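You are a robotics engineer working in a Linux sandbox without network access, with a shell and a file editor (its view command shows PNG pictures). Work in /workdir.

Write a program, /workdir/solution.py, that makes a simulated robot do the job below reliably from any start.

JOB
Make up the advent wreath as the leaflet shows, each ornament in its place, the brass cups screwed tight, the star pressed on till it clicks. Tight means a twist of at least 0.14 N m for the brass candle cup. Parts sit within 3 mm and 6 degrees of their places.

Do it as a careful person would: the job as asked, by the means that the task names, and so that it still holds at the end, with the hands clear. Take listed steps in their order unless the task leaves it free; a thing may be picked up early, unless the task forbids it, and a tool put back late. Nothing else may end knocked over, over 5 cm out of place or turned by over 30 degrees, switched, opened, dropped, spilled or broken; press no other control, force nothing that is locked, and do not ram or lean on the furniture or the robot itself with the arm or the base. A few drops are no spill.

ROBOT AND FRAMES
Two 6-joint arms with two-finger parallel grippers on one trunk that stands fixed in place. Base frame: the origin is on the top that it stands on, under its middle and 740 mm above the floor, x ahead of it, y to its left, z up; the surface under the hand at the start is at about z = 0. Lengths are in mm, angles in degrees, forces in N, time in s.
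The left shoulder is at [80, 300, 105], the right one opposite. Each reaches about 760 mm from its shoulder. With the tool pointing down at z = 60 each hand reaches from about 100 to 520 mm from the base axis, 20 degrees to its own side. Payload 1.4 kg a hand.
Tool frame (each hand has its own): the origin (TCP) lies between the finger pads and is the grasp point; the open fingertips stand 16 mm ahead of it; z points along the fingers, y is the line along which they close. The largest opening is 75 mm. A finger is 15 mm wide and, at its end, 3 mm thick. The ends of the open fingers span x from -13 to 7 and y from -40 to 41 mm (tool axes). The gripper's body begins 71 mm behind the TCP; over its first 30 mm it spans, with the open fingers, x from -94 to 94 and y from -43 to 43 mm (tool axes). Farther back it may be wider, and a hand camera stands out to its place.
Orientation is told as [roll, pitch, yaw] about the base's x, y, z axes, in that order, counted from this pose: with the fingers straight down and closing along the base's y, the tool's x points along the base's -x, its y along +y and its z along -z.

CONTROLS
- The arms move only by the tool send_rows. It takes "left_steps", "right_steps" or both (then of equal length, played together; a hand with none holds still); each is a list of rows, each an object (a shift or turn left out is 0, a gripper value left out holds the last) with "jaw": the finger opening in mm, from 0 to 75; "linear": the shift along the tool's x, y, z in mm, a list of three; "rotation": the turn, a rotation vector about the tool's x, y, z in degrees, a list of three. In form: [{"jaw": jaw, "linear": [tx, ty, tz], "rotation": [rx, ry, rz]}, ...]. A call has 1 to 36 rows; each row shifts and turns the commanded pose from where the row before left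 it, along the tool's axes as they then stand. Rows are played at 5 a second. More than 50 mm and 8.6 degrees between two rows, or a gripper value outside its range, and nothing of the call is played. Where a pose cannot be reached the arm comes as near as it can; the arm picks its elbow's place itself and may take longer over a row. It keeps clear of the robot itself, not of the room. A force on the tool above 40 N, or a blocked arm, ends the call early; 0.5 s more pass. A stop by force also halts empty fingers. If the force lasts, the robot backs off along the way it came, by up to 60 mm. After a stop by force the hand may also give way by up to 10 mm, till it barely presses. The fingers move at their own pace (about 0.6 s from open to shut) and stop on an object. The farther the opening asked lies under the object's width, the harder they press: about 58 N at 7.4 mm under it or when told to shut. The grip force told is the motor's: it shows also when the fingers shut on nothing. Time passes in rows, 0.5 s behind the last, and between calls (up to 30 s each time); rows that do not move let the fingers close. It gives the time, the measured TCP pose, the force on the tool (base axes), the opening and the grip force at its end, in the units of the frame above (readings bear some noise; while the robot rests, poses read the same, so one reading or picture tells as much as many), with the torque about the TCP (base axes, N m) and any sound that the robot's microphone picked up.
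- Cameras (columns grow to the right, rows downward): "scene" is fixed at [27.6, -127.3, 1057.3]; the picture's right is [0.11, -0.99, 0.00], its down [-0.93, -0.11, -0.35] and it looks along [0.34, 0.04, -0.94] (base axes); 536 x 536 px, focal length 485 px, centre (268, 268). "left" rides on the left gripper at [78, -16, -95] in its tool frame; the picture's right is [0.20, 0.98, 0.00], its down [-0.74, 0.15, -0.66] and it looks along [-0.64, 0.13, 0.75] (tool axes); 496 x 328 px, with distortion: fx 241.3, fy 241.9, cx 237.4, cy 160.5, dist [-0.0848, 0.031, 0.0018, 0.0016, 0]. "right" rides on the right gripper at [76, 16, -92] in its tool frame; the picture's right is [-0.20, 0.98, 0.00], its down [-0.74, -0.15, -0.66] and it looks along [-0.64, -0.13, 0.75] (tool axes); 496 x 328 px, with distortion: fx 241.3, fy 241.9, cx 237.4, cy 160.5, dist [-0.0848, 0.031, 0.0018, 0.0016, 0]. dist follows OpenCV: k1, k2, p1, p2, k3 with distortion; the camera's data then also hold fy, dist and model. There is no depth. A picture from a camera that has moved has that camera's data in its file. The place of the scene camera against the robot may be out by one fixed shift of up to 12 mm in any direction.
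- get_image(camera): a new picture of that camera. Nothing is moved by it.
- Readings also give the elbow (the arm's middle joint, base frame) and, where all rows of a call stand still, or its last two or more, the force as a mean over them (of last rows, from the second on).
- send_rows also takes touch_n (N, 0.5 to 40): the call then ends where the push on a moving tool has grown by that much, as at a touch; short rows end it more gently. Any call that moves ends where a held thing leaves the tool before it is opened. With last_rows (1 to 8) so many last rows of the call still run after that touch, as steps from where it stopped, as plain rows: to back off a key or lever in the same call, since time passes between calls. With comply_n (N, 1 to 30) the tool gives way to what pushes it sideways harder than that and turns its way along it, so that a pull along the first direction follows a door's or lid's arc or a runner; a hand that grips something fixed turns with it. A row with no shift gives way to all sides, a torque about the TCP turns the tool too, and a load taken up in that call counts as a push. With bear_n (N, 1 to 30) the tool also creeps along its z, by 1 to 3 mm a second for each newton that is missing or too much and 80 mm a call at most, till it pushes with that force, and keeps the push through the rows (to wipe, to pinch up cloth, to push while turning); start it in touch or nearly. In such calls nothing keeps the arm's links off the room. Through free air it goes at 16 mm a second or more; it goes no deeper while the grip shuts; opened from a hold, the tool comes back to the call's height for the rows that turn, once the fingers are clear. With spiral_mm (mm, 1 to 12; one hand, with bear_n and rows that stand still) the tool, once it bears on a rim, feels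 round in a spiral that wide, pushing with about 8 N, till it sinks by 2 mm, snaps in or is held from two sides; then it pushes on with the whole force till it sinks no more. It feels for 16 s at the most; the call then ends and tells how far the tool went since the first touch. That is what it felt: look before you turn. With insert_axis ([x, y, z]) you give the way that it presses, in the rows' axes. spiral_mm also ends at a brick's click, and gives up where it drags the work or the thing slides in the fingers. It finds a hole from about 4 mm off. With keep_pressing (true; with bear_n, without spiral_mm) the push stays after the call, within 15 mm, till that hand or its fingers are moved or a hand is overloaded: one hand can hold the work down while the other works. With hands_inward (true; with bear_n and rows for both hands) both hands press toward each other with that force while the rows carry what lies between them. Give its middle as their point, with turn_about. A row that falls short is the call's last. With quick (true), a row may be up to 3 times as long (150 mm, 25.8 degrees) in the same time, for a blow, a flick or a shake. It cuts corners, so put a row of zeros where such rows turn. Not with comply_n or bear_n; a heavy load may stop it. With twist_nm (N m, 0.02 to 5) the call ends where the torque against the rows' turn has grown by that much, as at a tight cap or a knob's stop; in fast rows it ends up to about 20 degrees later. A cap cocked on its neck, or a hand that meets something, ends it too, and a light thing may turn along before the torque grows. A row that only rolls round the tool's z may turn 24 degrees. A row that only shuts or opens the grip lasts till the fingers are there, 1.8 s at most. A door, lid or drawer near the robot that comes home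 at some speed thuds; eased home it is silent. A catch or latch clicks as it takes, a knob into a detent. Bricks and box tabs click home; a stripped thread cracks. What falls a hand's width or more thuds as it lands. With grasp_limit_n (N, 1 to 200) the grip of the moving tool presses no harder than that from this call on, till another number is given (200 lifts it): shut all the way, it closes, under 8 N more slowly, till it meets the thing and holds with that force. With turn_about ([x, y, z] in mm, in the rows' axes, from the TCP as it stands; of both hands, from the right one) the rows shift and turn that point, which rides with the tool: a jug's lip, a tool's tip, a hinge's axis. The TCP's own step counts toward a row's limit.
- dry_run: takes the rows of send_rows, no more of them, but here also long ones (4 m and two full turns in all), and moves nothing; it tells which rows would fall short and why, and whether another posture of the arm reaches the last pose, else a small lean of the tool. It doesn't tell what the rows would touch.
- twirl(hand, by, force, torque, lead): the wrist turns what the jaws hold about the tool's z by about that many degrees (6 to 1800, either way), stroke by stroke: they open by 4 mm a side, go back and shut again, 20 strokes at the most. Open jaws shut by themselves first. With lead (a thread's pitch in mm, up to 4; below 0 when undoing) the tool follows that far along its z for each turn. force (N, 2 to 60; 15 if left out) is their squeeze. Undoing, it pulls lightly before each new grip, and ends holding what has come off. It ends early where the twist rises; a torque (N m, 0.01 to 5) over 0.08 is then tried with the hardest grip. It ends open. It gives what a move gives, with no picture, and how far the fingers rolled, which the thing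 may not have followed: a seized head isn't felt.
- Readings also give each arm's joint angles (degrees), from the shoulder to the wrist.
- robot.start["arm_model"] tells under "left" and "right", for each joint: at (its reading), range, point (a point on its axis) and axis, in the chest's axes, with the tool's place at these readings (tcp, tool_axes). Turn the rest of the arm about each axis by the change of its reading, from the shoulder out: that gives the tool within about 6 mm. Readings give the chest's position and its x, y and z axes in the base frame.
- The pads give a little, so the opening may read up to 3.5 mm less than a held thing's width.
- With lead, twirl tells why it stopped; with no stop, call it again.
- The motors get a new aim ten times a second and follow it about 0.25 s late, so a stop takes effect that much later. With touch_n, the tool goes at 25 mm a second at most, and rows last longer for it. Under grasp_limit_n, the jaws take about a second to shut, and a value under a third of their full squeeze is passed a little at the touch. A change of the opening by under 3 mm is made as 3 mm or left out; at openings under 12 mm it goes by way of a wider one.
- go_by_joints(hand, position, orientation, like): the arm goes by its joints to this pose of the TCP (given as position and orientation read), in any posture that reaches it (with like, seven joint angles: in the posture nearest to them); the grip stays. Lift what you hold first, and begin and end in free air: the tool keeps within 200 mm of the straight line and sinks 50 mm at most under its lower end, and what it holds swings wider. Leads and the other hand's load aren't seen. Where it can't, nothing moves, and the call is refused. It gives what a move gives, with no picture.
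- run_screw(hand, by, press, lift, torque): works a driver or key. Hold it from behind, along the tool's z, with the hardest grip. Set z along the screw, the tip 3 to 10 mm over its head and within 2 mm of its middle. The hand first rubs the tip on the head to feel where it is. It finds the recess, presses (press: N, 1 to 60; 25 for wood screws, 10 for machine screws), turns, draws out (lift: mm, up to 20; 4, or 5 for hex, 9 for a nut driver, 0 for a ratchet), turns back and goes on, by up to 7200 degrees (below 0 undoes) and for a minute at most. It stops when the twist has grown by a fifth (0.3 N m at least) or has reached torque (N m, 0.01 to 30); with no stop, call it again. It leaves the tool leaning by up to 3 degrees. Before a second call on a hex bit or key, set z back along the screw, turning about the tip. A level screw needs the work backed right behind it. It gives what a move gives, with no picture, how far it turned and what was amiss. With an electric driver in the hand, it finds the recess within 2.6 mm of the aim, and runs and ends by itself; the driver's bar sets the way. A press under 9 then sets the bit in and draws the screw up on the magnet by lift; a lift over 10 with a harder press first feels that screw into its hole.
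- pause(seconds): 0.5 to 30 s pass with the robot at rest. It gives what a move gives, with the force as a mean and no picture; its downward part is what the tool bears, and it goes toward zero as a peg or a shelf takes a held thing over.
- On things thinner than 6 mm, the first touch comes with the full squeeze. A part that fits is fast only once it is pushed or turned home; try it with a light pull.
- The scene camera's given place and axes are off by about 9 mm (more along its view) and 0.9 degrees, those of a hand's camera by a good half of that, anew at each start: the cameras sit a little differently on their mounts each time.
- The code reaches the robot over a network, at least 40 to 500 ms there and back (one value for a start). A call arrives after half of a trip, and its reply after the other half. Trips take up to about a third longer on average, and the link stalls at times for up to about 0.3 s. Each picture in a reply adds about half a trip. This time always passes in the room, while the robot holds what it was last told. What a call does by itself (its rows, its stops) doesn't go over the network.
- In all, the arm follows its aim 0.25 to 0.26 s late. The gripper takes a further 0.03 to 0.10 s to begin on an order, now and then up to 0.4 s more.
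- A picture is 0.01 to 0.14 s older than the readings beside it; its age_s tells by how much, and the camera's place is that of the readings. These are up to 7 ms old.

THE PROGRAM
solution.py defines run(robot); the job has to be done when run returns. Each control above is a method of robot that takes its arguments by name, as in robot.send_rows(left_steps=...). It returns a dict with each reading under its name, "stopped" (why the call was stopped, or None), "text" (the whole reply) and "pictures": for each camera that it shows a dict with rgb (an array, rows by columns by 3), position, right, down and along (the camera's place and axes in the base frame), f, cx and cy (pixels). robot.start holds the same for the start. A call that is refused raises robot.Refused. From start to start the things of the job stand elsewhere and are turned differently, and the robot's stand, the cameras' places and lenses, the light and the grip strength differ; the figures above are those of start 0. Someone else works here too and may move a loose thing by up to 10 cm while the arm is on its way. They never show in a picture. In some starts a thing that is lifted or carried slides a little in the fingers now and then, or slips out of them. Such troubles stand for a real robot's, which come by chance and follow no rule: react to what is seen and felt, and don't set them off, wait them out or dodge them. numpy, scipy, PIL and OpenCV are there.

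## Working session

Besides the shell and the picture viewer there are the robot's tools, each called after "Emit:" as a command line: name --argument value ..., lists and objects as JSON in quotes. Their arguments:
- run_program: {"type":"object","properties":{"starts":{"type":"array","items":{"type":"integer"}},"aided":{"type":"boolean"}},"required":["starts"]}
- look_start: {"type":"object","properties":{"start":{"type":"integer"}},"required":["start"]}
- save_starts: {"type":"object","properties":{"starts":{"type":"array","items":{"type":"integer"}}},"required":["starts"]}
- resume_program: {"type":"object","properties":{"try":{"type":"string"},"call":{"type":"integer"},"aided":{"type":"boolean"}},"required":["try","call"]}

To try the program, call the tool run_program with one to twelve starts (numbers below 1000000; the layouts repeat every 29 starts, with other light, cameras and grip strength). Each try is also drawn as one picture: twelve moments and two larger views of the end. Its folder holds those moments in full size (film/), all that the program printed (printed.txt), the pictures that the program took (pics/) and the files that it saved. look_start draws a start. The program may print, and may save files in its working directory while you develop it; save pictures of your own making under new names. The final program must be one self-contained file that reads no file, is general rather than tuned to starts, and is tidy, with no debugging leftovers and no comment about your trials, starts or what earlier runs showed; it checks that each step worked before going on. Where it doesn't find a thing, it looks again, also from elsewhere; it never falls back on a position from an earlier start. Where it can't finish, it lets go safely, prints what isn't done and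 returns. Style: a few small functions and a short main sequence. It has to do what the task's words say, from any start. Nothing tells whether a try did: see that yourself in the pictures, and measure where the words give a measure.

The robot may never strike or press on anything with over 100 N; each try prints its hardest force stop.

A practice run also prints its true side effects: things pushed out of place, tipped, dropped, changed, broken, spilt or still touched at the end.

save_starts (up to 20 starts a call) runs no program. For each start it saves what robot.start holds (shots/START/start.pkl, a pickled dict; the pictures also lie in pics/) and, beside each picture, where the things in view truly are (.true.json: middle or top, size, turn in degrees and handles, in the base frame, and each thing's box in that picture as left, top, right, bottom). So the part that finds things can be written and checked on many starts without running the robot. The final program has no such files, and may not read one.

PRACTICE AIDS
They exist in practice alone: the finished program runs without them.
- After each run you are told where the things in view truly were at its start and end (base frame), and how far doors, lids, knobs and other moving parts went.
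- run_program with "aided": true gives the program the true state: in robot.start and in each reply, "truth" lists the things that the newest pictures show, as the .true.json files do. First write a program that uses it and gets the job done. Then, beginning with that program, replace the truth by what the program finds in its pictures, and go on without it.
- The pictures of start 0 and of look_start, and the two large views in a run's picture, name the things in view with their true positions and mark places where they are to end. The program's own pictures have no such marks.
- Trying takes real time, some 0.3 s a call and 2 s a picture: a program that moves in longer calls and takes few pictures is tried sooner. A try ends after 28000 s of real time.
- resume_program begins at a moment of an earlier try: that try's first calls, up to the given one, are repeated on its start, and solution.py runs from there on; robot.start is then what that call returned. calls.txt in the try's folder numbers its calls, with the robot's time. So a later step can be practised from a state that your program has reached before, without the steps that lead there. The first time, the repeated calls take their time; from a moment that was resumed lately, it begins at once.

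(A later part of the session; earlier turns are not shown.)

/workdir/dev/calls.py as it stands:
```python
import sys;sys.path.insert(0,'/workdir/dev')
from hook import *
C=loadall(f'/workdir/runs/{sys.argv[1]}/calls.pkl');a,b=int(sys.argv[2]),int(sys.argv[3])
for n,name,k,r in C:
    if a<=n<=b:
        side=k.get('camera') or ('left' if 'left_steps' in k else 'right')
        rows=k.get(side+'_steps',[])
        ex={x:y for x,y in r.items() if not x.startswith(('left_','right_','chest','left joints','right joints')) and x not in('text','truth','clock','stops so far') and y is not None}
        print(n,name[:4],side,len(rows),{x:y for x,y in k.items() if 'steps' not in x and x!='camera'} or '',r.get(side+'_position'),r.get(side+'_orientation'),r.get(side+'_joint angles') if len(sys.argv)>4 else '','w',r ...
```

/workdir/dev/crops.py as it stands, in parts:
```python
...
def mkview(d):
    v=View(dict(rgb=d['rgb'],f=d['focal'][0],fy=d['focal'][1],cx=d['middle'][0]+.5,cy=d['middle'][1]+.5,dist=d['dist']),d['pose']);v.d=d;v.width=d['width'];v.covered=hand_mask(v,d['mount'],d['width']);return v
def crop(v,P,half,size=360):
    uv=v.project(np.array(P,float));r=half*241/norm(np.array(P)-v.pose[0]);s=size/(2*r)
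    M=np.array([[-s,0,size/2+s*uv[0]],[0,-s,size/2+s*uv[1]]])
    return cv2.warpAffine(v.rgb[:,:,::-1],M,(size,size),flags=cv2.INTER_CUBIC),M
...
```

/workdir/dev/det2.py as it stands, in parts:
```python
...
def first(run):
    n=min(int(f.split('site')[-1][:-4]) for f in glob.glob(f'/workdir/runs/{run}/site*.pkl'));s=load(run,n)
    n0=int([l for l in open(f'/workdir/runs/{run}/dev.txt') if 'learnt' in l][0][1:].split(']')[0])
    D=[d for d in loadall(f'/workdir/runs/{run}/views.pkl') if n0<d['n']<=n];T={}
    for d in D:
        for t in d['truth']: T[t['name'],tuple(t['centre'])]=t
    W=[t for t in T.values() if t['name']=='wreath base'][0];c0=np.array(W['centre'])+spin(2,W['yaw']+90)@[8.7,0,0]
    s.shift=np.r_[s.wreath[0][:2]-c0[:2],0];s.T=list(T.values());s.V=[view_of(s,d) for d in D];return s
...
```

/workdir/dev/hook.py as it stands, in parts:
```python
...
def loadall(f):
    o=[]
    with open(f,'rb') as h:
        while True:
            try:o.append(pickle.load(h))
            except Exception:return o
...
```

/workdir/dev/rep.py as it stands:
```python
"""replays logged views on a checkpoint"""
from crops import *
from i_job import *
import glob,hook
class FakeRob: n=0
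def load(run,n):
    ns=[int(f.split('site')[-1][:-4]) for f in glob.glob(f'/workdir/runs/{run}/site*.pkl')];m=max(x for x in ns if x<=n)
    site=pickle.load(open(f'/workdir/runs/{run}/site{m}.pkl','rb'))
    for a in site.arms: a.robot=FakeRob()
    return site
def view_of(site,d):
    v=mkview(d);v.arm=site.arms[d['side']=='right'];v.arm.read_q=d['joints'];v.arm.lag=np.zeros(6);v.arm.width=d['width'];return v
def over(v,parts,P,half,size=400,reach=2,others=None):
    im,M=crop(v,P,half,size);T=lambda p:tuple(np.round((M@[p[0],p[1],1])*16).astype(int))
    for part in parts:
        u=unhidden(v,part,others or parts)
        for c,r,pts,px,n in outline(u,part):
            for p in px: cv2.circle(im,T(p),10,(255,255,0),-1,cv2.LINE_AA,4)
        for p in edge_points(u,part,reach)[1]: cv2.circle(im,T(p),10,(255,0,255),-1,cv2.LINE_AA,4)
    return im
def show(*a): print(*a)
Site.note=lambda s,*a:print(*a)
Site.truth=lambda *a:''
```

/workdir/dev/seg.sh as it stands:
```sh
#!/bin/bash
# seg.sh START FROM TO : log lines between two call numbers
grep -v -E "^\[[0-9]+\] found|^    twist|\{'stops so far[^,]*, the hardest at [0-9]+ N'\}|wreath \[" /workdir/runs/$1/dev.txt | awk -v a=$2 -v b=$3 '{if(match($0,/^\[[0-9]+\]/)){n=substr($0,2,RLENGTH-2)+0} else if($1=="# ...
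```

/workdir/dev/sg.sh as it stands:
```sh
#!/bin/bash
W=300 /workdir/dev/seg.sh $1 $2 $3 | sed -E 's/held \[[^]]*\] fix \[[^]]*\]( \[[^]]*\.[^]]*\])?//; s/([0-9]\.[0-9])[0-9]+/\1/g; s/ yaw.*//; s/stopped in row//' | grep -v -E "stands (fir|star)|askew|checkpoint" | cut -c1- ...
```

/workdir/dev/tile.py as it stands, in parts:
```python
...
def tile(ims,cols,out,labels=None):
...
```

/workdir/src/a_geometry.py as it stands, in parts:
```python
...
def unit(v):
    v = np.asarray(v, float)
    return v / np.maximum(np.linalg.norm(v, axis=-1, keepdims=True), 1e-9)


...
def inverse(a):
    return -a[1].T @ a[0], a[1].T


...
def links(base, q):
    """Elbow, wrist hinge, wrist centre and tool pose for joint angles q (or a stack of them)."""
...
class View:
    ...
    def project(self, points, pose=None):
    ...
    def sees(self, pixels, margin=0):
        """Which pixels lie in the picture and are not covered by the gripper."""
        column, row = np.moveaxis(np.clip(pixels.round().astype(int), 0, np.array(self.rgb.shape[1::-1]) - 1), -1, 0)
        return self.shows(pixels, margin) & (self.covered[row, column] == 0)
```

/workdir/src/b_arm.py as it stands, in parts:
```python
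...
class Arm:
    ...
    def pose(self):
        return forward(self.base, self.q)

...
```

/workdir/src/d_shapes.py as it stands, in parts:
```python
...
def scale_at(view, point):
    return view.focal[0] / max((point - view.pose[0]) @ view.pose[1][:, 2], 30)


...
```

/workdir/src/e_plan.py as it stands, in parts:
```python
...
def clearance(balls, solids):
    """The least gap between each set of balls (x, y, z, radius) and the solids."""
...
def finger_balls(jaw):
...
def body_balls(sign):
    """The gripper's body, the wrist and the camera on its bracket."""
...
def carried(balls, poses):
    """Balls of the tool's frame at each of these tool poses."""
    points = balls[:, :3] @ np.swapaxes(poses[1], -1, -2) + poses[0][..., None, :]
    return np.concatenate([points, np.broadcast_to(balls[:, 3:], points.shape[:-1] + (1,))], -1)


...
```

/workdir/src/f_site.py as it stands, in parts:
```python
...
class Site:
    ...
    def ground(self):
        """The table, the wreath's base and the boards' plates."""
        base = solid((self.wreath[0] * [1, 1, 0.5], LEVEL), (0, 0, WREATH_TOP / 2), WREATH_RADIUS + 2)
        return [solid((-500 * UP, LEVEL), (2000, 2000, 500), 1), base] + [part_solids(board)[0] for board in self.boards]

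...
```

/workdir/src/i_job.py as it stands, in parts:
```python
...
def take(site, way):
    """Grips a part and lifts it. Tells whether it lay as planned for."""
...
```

View /workdir/view/a.png

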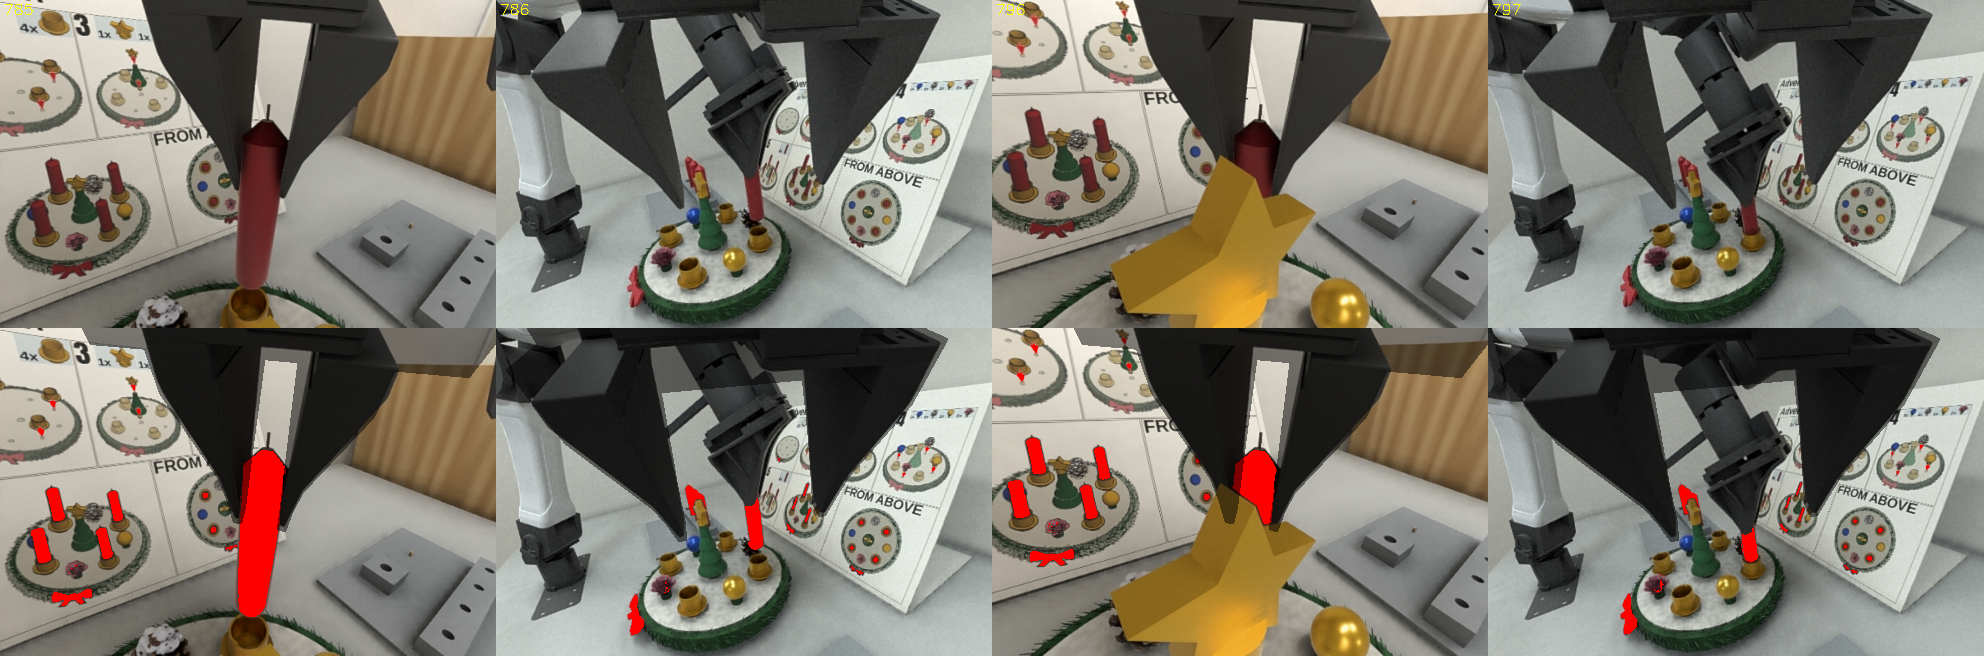

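```bash
cd /workdir/dev; ./sg.sh 030_start24 515 800 | grep -v -E "stands" | head -42; python calls.py 030_start24 519 523 q | cut -c1-200
```

```text
[517] take fir left [150.6 47.1 30.1] 103 grip 1 spare 7 lean 60
[519] seen [-2.9 2.1 -0.4] 105 0.9 1.0 | err [-3. 1. -0.] tilt 103 foot -26.0
 # 522 left f [3.4, 0.9, 0.7] w 20.0 {'stopped': ' 1 (left hand): the force on the tool passed its limit at 40 N (the reading
[522] TROUBLE [('fir', 8)] the fingers closed to 20.0 mm instead of 30
[590] take fir left [169.5 17.2 30.0] 103 grip 1 spare 5 lean 60
[592] seen [-0.7 0.2 -0.7] 105 0.9 1.0 | err [-2. 0. -1.] tilt 103 foot -25.0
 # 593 left f [-0.5, -0.6, -1.4] w 51.9 {'stopped': ' 5 (left hand): the force on the tool passed its limit at 40 N (the read
[593] TROUBLE [('fir', 8)] the left arm did not arrive:  5 (left hand): the force on the tool passed its limit at 40 N (the r
[661] take fir left [169.2 16.6 29.9] 103 grip 1 spare 7 lean 60
[663] seen [-0.3 0.9 -0.1] 105 0.9 1.0 | err [-2. 1. -0.] tilt 103 foot -25.0
 # 664 left f [0.7, 1.1, 0.2] w 51.9 {'stopped': ' 6 (left hand): the force on the tool passed its limit at 40 N (the reading
[664] TROUBLE [('fir', 8)] the left arm did not arrive:  6 (left hand): the force on the tool passed its limit at 40 N (the r
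[732] take fir left [169.6 17.8 30.9] 104 grip 1 spare 4 lean -60
[734] seen [-1.7 -6.5 -0.5 ] 106 0.8 0.8 | err [-3. -6. -1.] tilt 103 foot -25.0
[739] held [ 4.6 -0.2 2.3] 4.3 0.6 36.2 | err [-2. -3. 1.] tilt 102 foot 20.0
[741] insert fir 8 left [-64. 36. 83. 76. -53. 72.] watched True
[743] obs [ 2.5 -2.7 43.9] tilt 2.6  [1, 2] like 0.8 | err [-1. -1. 1.] tilt 0 foot 60.0
[750] obs [ 1.8 -0.7 18.3] tilt 1.3  [2, 2] like 0.8 | err [-0. -2. 1.] tilt 3 foot 32.0
[753] obs [ 1.4 0.2 26.9] tilt 1.1  [2, 2] like 0.8 | err [-1. -2. 1.] tilt 4 foot 40.0
[760] obs [ 2.1 -0.1 18.2] tilt 0.9  [2, 2] like 0.8 | err [-1. -2. 1.] tilt 3 foot 32.0
[763] obs [ 1.3 1.5 29.8] tilt 0.5  [2, 2] like 0.8 | err [-1. -1. 1.] tilt 4 foot 43.0
[770] obs [ 2.2 0.5 18.3] tilt 1.1  [2, 2] like 0.8 | err [-1. -3. 1.] tilt 4 foot 32.0
[773] obs [ 1.9 2.1 29.4] tilt 1.9  [2, 2] like 0.8 | err [-0. -1. 1.] tilt 5 foot 43.0
[779] obs [ 2.4 0.5 18.3] tilt 0.5  [2, 2] like 0.8 | err [-1. -2. 1.] tilt 3 foot 32.0
[782] obs [ 2.1 2.2 28.9] tilt 1.2  [2, 2] like 0.8 | err [ 0. -1. 1.] tilt 5 foot 42.0
[786] obs [-1.0 0.2 17.7] tilt 0.3  [2, 2] like 0.8 | err [-0. -1. 0.] tilt 3 foot 32.0
[789] obs [-1.5 1.1 30.4] tilt 0.8  [2, 2] like 0.8 | err [-0. -1. 1.] tilt 4 foot 44.0
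[795] obs [ 3.0 3.4 18.3] tilt 1.2  [2, 2] like 0.8 | err [-1. -1. 1.] tilt 3 foot 33.0
[798] obs [ 2.8 4.0 27.9] tilt 1.0  [2, 2] like 0.8 | err [-0. -2. 1.] tilt 4 foot 42.0
519 get_ left 0  None None None w None f None {'taken': ''}
520 send left 5  [179.7, 104.4, 33.0] [-2.5, 47.1, 58.0] [18.0, 5.1, 0.0, 144.7, 41.4, 43.9, 72.3] w 51.9 f [-1.8, 0.8, 9.1] 
521 send left 5  [179.0, 104.1, 32.9] [-2.4, 47.5, 57.8] [18.1, 5.5, 0.0, 144.6, 41.5, 43.6, 72.0] w 51.6 f [-3.9, 7.8, 21.6] 
522 send left 2 {'grasp_limit_n': 30} [181.3, 99.2, 40.5] [-2.1, 50.3, 59.3] [18.0, 5.8, 0.0, 144.3, 41.7, 40.7, 72.8] w 20.0 f [3.4, 0.9, 0.7] {'stopped': 'stopped in row 1 (left hand): the force on 
523 send left 1  [182.1, 98.6, 41.9] [-2.4, 50.8, 59.2] [18.0, 5.8, 0.0, 144.2, 41.7, 40.2, 72.9] w 0.0 f [-2.2, -0.4, 2.1] 
```

```bash
cd /workdir/dev; python - <<'E'
from rep import *
D=[d for d in loadall('/workdir/runs/030_start24/views.pkl') if d['n'] in(519,592,739,742,743,749,750)]
ims=[d['rgb'][::-1,::-1,::-1] for d in D]
print([t for t in D[0]['truth'] if 'fir' in t['name'] or 'wreath b' in t['name']])
tile(ims,4,'/workdir/view/a.png',[str(d['n']) for d in D])
E
grep -E "take fir|put down fir" ../runs/030_start24/dev.txt | head -3; python calls.py 030_start24 591 593 q | cut -c1-160;  ./sg.sh 030_start24 800 900 | tail -5
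```

```text
[{'name': 'wreath base', 'centre': [354.0, 39.0, 21.0], 'size': [232.0, 245.0, 41.0], 'yaw': -94.0, 'tilt': 0, 'foot_top_z': [0.0, 41.0]}, {'name': 'tall wooden fir', 'centre': [176.0, 95.0, 17.0], 'size': [46.0, 46.0, 114.0], 'yaw': -22.0, 'tilt': 103, 'foot_top_z': [-26.0, 60.0]}]
[503] take fir right [ 502.47 -379.02   32.88] 104 grip 1 spare 15 lean 120
[511] put down fir [150.67  47.1   30.18] 103
[517] take fir left [150.67  47.1   30.18] 103 grip 1 spare 7 lean 60
591 send left 20  [189.1, 83.0, 64.6] [-2.3, 44.1, 72.5] [24.0, -13.5, 0.0, 149.8, 34.3, 46.6, 101.1] w 51.9 f [0.9, 1.5, 2.4] 
592 get_ left 0  None None None w None f None {'taken': ''}
593 send left 5  [185.6, 83.2, 31.0] [-1.1, 45.3, 73.5] [23.9, -6.7, 0.0, 155.1, 22.6, 45.4, 101.5] w 51.9 f [-0.5, -0.6, -1.4] {'stopped': 'stopped in row 5 (l
[806] TROUBLE [('fir', 8)] the fir does not go into its seat
[812] TROUBLE [('fir', 8)] no clear way for the left arm
[821] put down fir [215.0 489.2 0. ] 0
[822] held [-1.7 -0.2 -1.8] 1.4 0.8 36.2 | err [-7. -3. 3.] tilt 4 foot 42.0
VERDICT ['candle1 off 149 z 8.0 tilt 0
```

View /workdir/view/a.png

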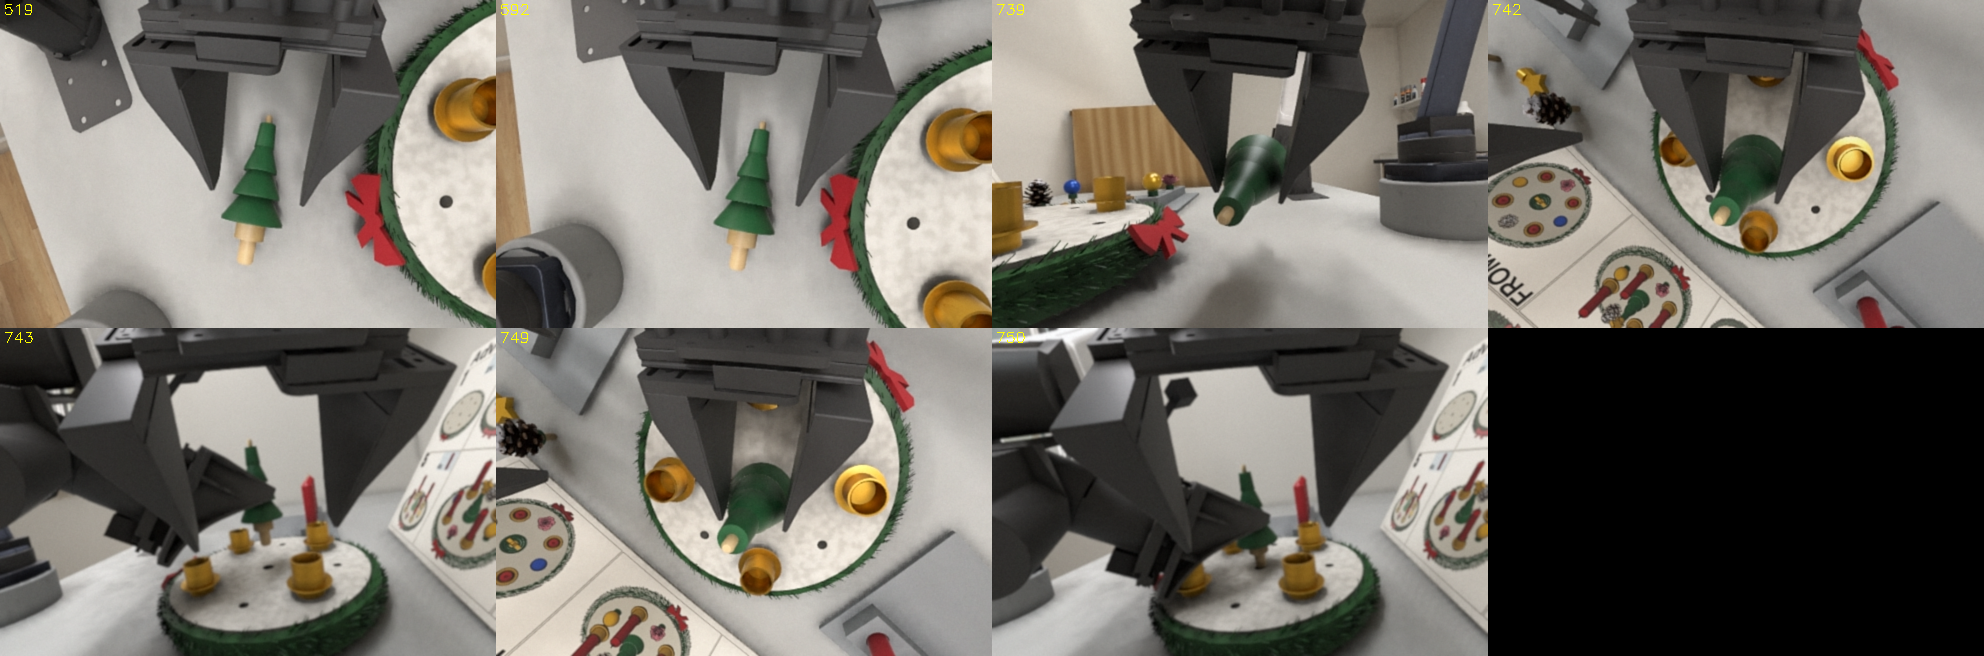

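```bash
cd /workdir/dev; cat > e1.py <<'E'
from rep import *
s=load('030_start24',519);arm=s.arms[0]
for n,name,k,r in loadall('/workdir/runs/030_start24/calls.pkl'):
    if n in(520,521,593,664) :
        arm.take(r);arm.lag=np.zeros(6);e,h,w,t=links(arm.base,arm.q[None]);B=carried(body_balls(1),t)[0];F=carried(finger_balls(52),t)[0]
        g=[clearance(B[:,None],np.array([x])) for x in s.ground()]
        print(n,t[0][0],r['left_ft_force'],r['left_ft_torque'],[(round(float(x.min()),1),int(x.argmin())) for x in g],B[g[0].argmin()],'fing',[round(float(clearance(F,np.array([x]))),1) for x in s.ground()])
print([b.pose[0] for b in s.boards],body_balls(1)[20:28])
E
python e1.py
```

```text
520 [183.16 107.05  32.12] [-1.8, 0.8, 9.1] [0.73, -0.67, 0.37] [(12.9, 20), (42.2, 8), (14.0, 20), (280.1, 24)] [274.46 187.55  16.86   4.  ] fing [18.7, 29.0, 45.9, 236.1]
521 [182.47 106.73  32.01] [-3.9, 7.8, 21.6] [1.92, -1.76, 0.79] [(11.9, 20), (41.7, 8), (13.7, 0), (279.7, 24)] [274.08 186.71  15.9    4.  ] fing [18.6, 28.9, 46.2, 236.0]
593 [189.32  86.42  29.46] [-0.5, -0.6, -1.4] [0.03, -0.02, -0.01] [(13.6, 20), (45.6, 8), (25.4, 20), (264.4, 31)] [257.23 187.88  17.59   4.  ] fing [15.4, 26.2, 53.7, 217.9]
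664 [185.09  84.5   34.53] [0.7, 1.1, 0.2] [0.02, 0.03, -0.01] [(13.5, 20), (45.4, 8), (29.9, 20), (264.2, 31)] [253.48 184.91  17.5    4.  ] fing [19.1, 27.7, 57.7, 217.6]
[array([365.44, 312.07,   0.  ]), array([ 367.24, -250.2 ,    0.  ])] [[-90. -42. -72.   4.]
 [-90. -42. -97.   4.]
 [-90.  42. -72.   4.]
 [-90.  42. -97.   4.]
 [  4. -42. -72.   4.]
 [  4. -42. -97.   4.]
 [  4.  42. -72.   4.]
 [  4.  42. -97.   4.]]
```

```bash
cd /workdir/dev; cat > hm1.py <<'E'
from rep import *
C=[]
for run in ('030_start0','030_start8','030_start23','030_start24'):
    D=loadall(f'/workdir/runs/{run}/views.pkl')
    for a,b in zip(D,D[1:]):
        if b['n']==a['n']+1 and a['side']!=b['side']:
            v=mkview(b);eye=put(inverse(a['tool']),b['pose'][0]);P=put(a['tool'],np.array([[-100,0,-70.],[-100,0,-110],[-60,0,-30],[-44,0,-170]]))
            if v.sees(v.project(P),5).all(): C.append((abs(unit(eye-[-90,0,-70])[1]),run,a,b))
C.sort(key=lambda c:-c[0]);ims=[];seen=[]
for s,run,a,b in C:
    if any(r==run and abs(n-a['n'])<40 for r,n in seen): continue
    seen.append((run,a['n']));v=mkview(b);im,M=crop(v,put(a['tool'],np.array([-55,0,-75.])),110,560)
    im=np.clip(im*2.2,0,255).astype(np.uint8)
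    for x,y,z,r in np.vstack([body_balls(1 if a['side']=='left' else -1),finger_balls(a['width'])]):
        P=put(a['tool'],np.array([x,y,z]));p=M@np.r_[v.project(P),1];cv2.circle(im,tuple(p.astype(int)),int(r*scale_at(v,P)*abs(M[0,0])),(0,255,255),1)
    ims.append(im);print(s,run,a['n'])
    if len(ims)==3:break
tile(ims,3,'/workdir/view/a.png',['']*3)
E
python hm1.py
```

```text
0.9957812432763069 030_start8 778
0.9864979263777143 030_start8 1010
0.9808700220477236 030_start0 535
```

View /workdir/view/a.png

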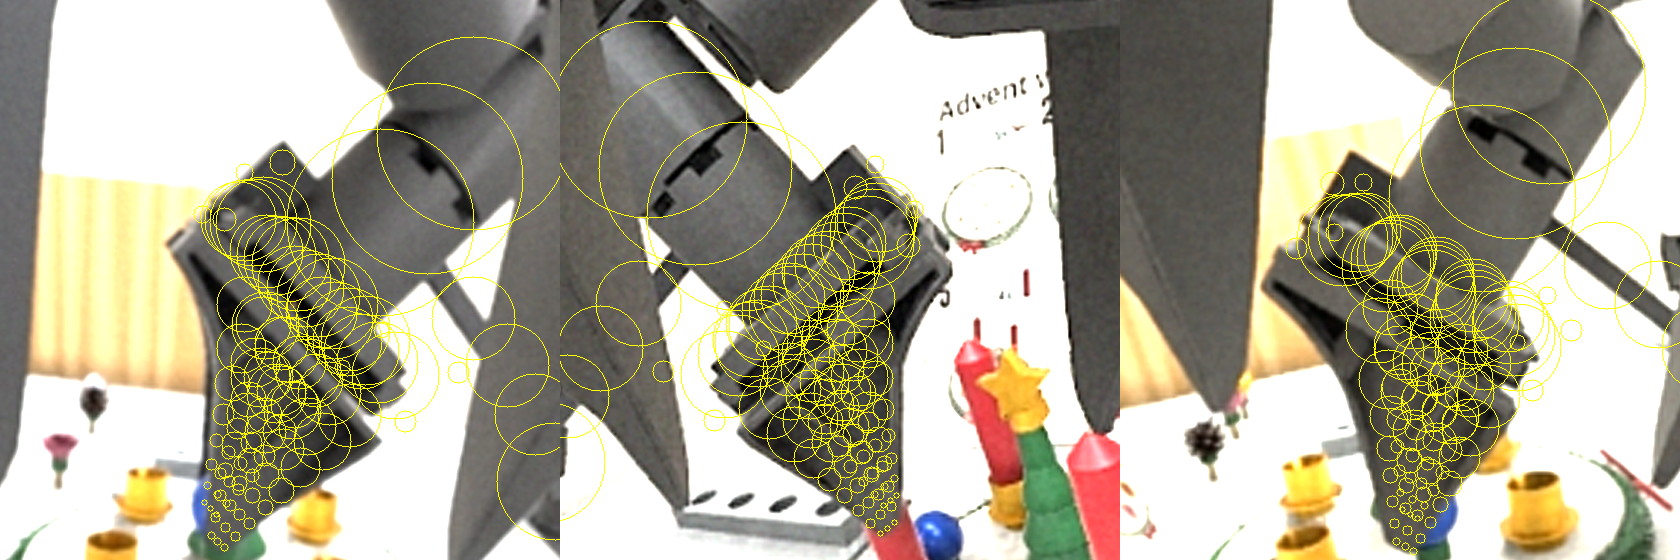

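```bash
cd /workdir; wc -l src/*.py; cat src/a_geometry.py src/b_arm.py
```

```text
  201 src/a_geometry.py
  175 src/b_arm.py
  127 src/c_wreath.py
  294 src/d_shapes.py
  144 src/e_plan.py
  163 src/f_site.py
  189 src/g_find.py
  225 src/h_grasp.py
  431 src/i_job.py
 1949 total
"""Makes up the advent wreath of the leaflet: cups, fir and star, picks, candles.

Lengths are in mm and angles in degrees. A pose is a pair (position, rotation matrix).
"""
import cmath
import collections
import copy
import itertools

import cv2
import numpy as np
from scipy import ndimage
from scipy.sparse.csgraph import dijkstra
from scipy.spatial import KDTree
from scipy.spatial.transform import Rotation

UP = np.array([0., 0., 1.])
LEVEL = np.eye(3)
CHANCE = np.random.default_rng(0)


class Trouble(Exception):
    """A step did not work out; the caller may look again and retry."""


# ---------------------------------------------------------------- geometry

def unit(v):
    v = np.asarray(v, float)
    return v / np.maximum(np.linalg.norm(v, axis=-1, keepdims=True), 1e-9)


def norm(v):
    return np.linalg.norm(v, axis=-1)


def spin(axis, degrees):
    """Rotation about the x, y or z axis (0, 1, 2); an array of angles gives a stack."""
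    a = np.radians(degrees)
    i, j = (axis + 1) % 3, (axis + 2) % 3
    R = np.zeros(np.shape(a) + (3, 3))
    R[..., axis, axis] = 1
    R[..., i, i] = R[..., j, j] = np.cos(a)
    R[..., j, i] = np.sin(a)
    R[..., i, j] = -np.sin(a)
    return R


def turn(vector):
    return cv2.Rodrigues(np.radians(np.asarray(vector, float)))[0]


def turn_of(R):
    return Rotation.from_matrix(R).as_rotvec(degrees=True)


def angle(a, b):
    return np.degrees(np.arccos(np.clip(unit(a) @ unit(b), -1, 1)))


def bearing(v):
    return np.degrees(np.arctan2(v[..., 1], v[..., 0]))


def wrap(degrees, period=360):
    return (degrees + period / 2) % period - period / 2


def swing(a, b):
    """The smallest rotation that takes direction a to direction b."""
    return turn(unit(np.cross(a, b) + [1e-12, 0, 0]) * angle(a, b))


def compose(a, b):
    return a[0] + (a[1] @ np.asarray(b[0])[..., None])[..., 0], a[1] @ b[1]


def put(pose, points):
    return points @ pose[1].T + pose[0]


def inverse(a):
    return -a[1].T @ a[0], a[1].T


def shifted(pose, by):
    return pose[0] + by, pose[1]


def blend(a, b, share):
    return a[0] + (b[0] - a[0]) * share, a[1] @ turn(turn_of(a[1].T @ b[1]) * share)


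def steps_between(a, b, shift, degrees):
    return int(np.ceil(max(norm(b[0] - a[0]) / shift, norm(turn_of(a[1].T @ b[1])) / degrees, 1)))


def tool_axes(yaw, lean=0., side=0.):
    """Fingers down, leaning forward (away from the hand's camera) by lean."""
    return spin(2, yaw) @ spin(1, -lean) @ spin(0, side) @ np.diag([-1., 1., -1.])


# ---------------------------------------------------------------- kinematics

JOINT_LOW = np.array([-120., -80., 25., -88., -88., -118.])
JOINT_HIGH = np.array([120., 110., 170., 88., 88., 118.])
WRIST_TO_TCP = np.array([44., 0., 166.3])


def links(base, q):
    """Elbow, wrist hinge, wrist centre and tool pose for joint angles q (or a stack of them)."""
    q = np.asarray(q, float)
    R = base[1] @ spin(2, q[..., 0])
    shoulder = base[0] + R @ [20., 0., 0.]
    R = R @ spin(1, q[..., 1])
    elbow = shoulder + R @ [0., 0., 264.]
    R = R @ spin(1, q[..., 2])
    hinge = elbow + R @ [-60., 0., 245.]
    R = R @ spin(1, q[..., 3])
    wrist = hinge + R @ [0., 0., 74.]
    R = R @ spin(0, q[..., 4]) @ spin(2, q[..., 5])
    return elbow, hinge, wrist, (wrist + R @ WRIST_TO_TCP, R)


def forward(base, q):
    return links(base, q)[3]


def levers(q):
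    """The lever, in metres, with which the hand's weight bends each joint."""
    elbow, hinge, wrist, (tcp, axes) = links((0 * UP, LEVEL), q)
    weight, across = tcp - axes @ [35., 0., 110.], spin(2, q[..., 0])
    roll_axes = (across @ spin(1, q[..., 1:4].sum(-1)))[..., 0], axes[..., 2]
    joints = zip((0, 0, elbow, hinge, wrist, wrist), (UP, *[across[..., 1]] * 3, *roll_axes))
    return np.stack([(np.cross(UP, weight - at) * axis).sum(-1) for at, axis in joints], -1) / 1000


def backward(base, pose):
    """Joint angles for a tool pose (or a stack); beyond reach the elbow comes out straighter than it can be."""
    pose = compose(inverse(base), pose)
    w = pose[0] - pose[1] @ WRIST_TO_TCP
    yaw = bearing(w)
    M = spin(2, -yaw) @ pose[1]
    side = -np.degrees(np.arcsin(np.clip(M[..., 1, 2], -1, 1)))
    pitch = (np.degrees(np.arctan2(M[..., 0, 2], M[..., 2, 2])) + 30) % 360 - 30
    roll = bearing((spin(0, -side) @ spin(1, -pitch) @ M)[..., 0])
    out = norm(w[..., :2]) - 20 - 74 * np.sin(np.radians(pitch))
    high = w[..., 2] - 74 * np.cos(np.radians(pitch))
    upper, fore = 264., np.hypot(60, 245)
    bend = np.arccos(np.clip((out ** 2 + high ** 2 - upper ** 2 - fore ** 2) / (2 * upper * fore), -1, 1))
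    shoulder = np.degrees(np.arctan2(out, high) - np.arctan2(fore * np.sin(bend), upper + fore * np.cos(bend)))
    elbow = np.degrees(bend + np.arctan2(60, 245))
    return np.stack([yaw, shoulder, elbow, pitch - shoulder - elbow, side, roll], -1)


def joint_room(q):
    """Degrees left to the nearest joint limit, or to where the wrist would stand over the shoulder."""
    out = np.sin(np.radians(np.cumsum(q[..., 1:4], -1) - [0, 13.8, 0])) @ [264, 252, 74] + 20
    return np.minimum(np.minimum(q - JOINT_LOW, JOINT_HIGH - q).min(axis=-1), (out - 50) / 4)


# ---------------------------------------------------------------- pictures

class View:
    """A hand camera's picture with the camera's pose."""

    def __init__(self, picture, pose):
        self.rgb = np.asarray(picture["rgb"])
        self.pose, self.masks = pose, None
        self.focal = np.array([picture["f"], picture.get("fy", picture["f"])])
        self.middle = np.array([picture["cx"], picture["cy"]]) - 0.5
        self.dist = np.array(picture.get("dist", np.zeros(5)), float)

    def project(self, points, pose=None):
        eye, R = pose or self.pose
        local = (points - eye[..., None, :]) @ R if eye.ndim > 1 else (points - eye) @ R
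        depth = np.maximum(local[..., 2], 1e-3)
        x, y = np.clip(local[..., 0] / depth, -2, 2), np.clip(local[..., 1] / depth, -2, 2)
        k1, k2, p1, p2, _ = self.dist
        r2 = x * x + y * y
        k = 1 + r2 * (k1 + r2 * k2)
        bent = [x * k + 2 * p1 * x * y + p2 * (r2 + 2 * x * x), y * k + p1 * (r2 + 2 * y * y) + 2 * p2 * x * y]
        return np.stack(bent, -1) * self.focal + self.middle

    def rays(self, pixels):
        flat = (np.asarray(pixels, float) - self.middle) / self.focal
        flat = cv2.undistortPoints(flat.reshape(-1, 1, 2), np.eye(3), self.dist).reshape(-1, 2)
        return unit(np.c_[flat, np.ones(len(flat))]) @ self.pose[1].T

    def on_level(self, pixels, z):
        rays = self.rays(pixels)
        return self.pose[0] + rays * ((z - self.pose[0][2]) / np.minimum(rays[:, 2], -1e-3))[:, None]

    def shows(self, pixels, margin=0):
        size = np.array(self.rgb.shape[1::-1])
        return np.all((pixels >= margin) & (pixels <= size - 1 - margin), axis=-1)

    def sees(self, pixels, margin=0):
        """Which pixels lie in the picture and are not covered by the gripper."""
        column, row = np.moveaxis(np.clip(pixels.round().astype(int), 0, np.array(self.rgb.shape[1::-1]) - 1), -1, 0)
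        return self.shows(pixels, margin) & (self.covered[row, column] == 0)
from a_geometry import *
from hook import say, keep  #DEV
# ---------------------------------------------------------------- the arms

DEAD_BAND = np.array([0.21, 0.48, 0.50, 0.35, 0.36, 0.31])   # command minus reading in a moving joint
BACKLASH = np.array([0.14, 0., 0., 0., 0.06, 0.06])          # reading minus true angle in a moving joint
STIFFNESS = np.radians([80., 80., 80., 10., 10., 10.])       # N m per degree
HOME = np.array([0., -12., 88., 76., 0., 0.])
FINGER = np.array([(16.5, -3, 3), (-1, -16, 5), (-13, -25.5, 7.5), (-49, -55, 23), (-71, -76, 24)])   # z, front x, thickness


def nominal_mount(sign):
    along = unit([-0.643, 0.133 * sign, 0.754])
    right = unit(np.cross([0, 0, 1], along)) * -1
    return np.array([78., -16. * sign, -94.7]), np.c_[right, np.cross(along, right), along]


def hand_mask(view, mount, jaw):
    """Where the gripper covers its own camera's picture."""
    pieces = [list(itertools.product((-94, 8), (-50, 50), (-63, -90)))]
    pieces += [[(x, side * (jaw / 2 + y), z) for z, front, thick in ends for x in (front, 6.5) for y in (0, thick)]
               for side in (-1, 1) for ends in zip(FINGER, FINGER[1:])]
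    mask = np.zeros(view.rgb.shape[:2], np.uint8)
    for corners in pieces:
        cv2.fillConvexPoly(mask, cv2.convexHull(view.project(np.array(corners), mount).round().astype(np.int32)), 1)
    return cv2.dilate(mask, np.ones((3, 3)))


class Arm:
    """One arm, moved in true poses: its readings are corrected by calibrated base, joint offsets and flex."""

    def __init__(self, robot, side):
        self.robot, self.side = robot, side
        self.sign = 1 if side == "left" else -1
        self.base = self.read_base = np.array([60., 300. * self.sign, 105.]), LEVEL
        self.offsets, self.flex = np.zeros((2, 6))
        self.sag = np.zeros(6)
        self.lag = np.zeros(6)
        self.mount = nominal_mount(self.sign)
        self.tips = None
        self.load = self.grip = self.held = None   # the part in the hand, how it is gripped, its pose in the tool's frame
        self.sounds, self.free_height = "", 0.
        self.read_q = None
        self.take(robot.start)
        self.command = forward(self.read_base, self.read_q)

    def take(self, reply):
        roll, pitch, yaw = reply[self.side + "_orientation"]
        pose = np.array(reply[self.side + "_position"], float), tool_axes(yaw, -pitch, roll)
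        q = backward(self.read_base, pose)
        if self.read_q is not None:
            self.lag = np.clip(self.lag + q - self.read_q, -BACKLASH, BACKLASH)
        self.read_q = q
        self.width = reply[self.side + "_grip_width"]
        self.twist = reply[self.side + "_ft_torque"][2]
        self.sounds += str(reply.get("heard") or "")
        self.reply = reply

    def error(self, q):
        return self.offsets + self.flex * levers(q)

    @property
    def root(self):
        return self.base[0]

    @property
    def q(self):
        return self.read_q - self.lag + self.error(self.read_q)

    @property
    def pose(self):
        return forward(self.base, self.q)

    def joints(self, pose):
        return backward(self.base, pose)

    def room(self, q):
        """Degrees left to the nearest joint limit."""
        return np.minimum(joint_room(q - self.offsets), joint_room(q) + 2)

    def send(self, rows, **options):
        """Plays rows and keeps track of the commanded pose. Tells whether they ran to their end."""
        try:
            self.take(self.robot.send_rows(**{self.side + "_steps": rows}, **options))
        except self.robot.Refused as refusal:
            raise Trouble(f"the {self.side} arm refused: {refusal}")
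        whole = not (self.reply["stopped"] or "out of reach" in self.reply["text"])
        for row in rows:
            self.command = compose(self.command, (row.get("linear", np.zeros(3)), turn(row.get("rotation", [0, 0, 0]))))
        if not whole or "bear_n" in options or "comply_n" in options:
            self.command = forward(self.read_base, self.read_q)
        return whole

    def rows(self, commands):
        """Rows that take the command through these joint angles, rounded as the robot rounds them."""
        rows, command = [], self.command
        for pose in zip(*forward(self.read_base, np.array(commands))):
            for left in range(steps_between(command, pose, 48, 8.4), 0, -1):
                shift, rotation = compose(inverse(command), blend(command, pose, 1 / left))
                rows.append({"linear": shift.round(1).tolist(), "rotation": turn_of(rotation).round(2).tolist()})
                command = compose(command, (rows[-1]["linear"], turn(rows[-1]["rotation"])))
        return rows

    def follow(self, path, jaw=None, still=0, free=True, **options):
        """Runs through true joint angles, leading each joint by its friction's dead band."""
        path = np.vstack([self.q, path])
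        slack, lag, commands = backward(self.read_base, self.command) - self.sag - self.read_q, self.lag, []
        for before, q in zip(path, path[1:]):
            slack = np.clip(slack + 4 * (q - before), -DEAD_BAND, DEAD_BAND)
            lag = np.clip(lag + 2 * (q - before), -BACKLASH, BACKLASH)
            commands.append(q - self.error(q - self.offsets) + lag + slack + self.sag)
        rows = self.rows(commands) + [{}] * still
        if jaw is not None:
            rows[0]["jaw"] = float(jaw)
        if not all(self.send(rows[first:first + 36], **options) for first in range(0, len(rows), 36)):
            return False
        if free:
            self.sag += 0.25 * np.clip(path[-1] - self.q, -1.5, 1.5)
        return True

    def line(self, goal, step=20., start=None):
        """Joint angles along the straight way to a pose."""
        start = start or self.pose
        count = steps_between(start, goal, step, 6)
        return np.array([self.joints(blend(start, goal, i / count)) for i in range(1, count + 1)])

    def sweep(self, start, goal):
        """Joint angles along the even way between two postures, in steps that fit a row."""
        for count in itertools.count(1):
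            path = np.linspace(start, goal, count + 1)
            places, turns = forward(self.base, path)
            cosine = (np.einsum("nij,nij->n", turns[1:], turns[:-1]) - 1) / 2
            if norm(np.diff(places, axis=0)).max() < 32 and cosine.min() > np.cos(np.radians(6.5)):
                return path[1:]

    def run_up(self, goal, rise=8.):
        """Joint angles that go up and come down to a pose with every joint sliding: small steps only stick."""
        q = self.joints(goal)
        start = self.joints(shifted(goal, rise * UP)) + [0.4, 0, 0, 0, 0.6, 0.6]
        return np.vstack([self.sweep(self.q, start), np.linspace(start, q, 4)])

    def settle(self, goal, within=1., tries=3):
        for _ in range(tries):
            if norm((goal[0] - self.pose[0]) * [1, 1, 0.4]) < within:
                break
            self.run(self.run_up(goal))

    def move(self, goal, step=8., **options):
        """Moves straight."""
        path = self.line(goal, step)
        if self.room(path).min() < 0:
            raise Trouble(f"the {self.side} arm cannot reach there")
        self.run(path, **options)

    def run(self, path, **options):
        if not self.follow(path, **options):
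            raise Trouble(f"the {self.side} arm did not arrive: {self.reply['stopped'] or 'out of reach'}")

    def push(self, pose, newtons):
        """Bears down at a pose, by aiming the soft joints past it."""
        q = self.joints(pose)
        sink = (pose[0][2] - forward(self.base, q + 0.01 * np.eye(6))[0][:, 2]) / 1000 / np.radians(0.01)
        self.follow(np.linspace(self.q, q + sink * newtons / STIFFNESS, 5)[1:], still=1, free=False)

    def set_jaw(self, width, force=None):
        options = {"grasp_limit_n": force} if force else {}
        self.send([{"jaw": float(width)}, {}], **options)

    def look(self):
        picture = self.robot.get_image(camera=self.side)["pictures"][self.side]
        view = View(picture, compose(self.pose, self.mount))
        view.arm, view.joints, view.covered = self, self.read_q - self.lag, hand_mask(view, self.mount, self.width)
        view.width = self.width; keep(view, self.robot)  #DEV
        self.blind = view
        return view
```

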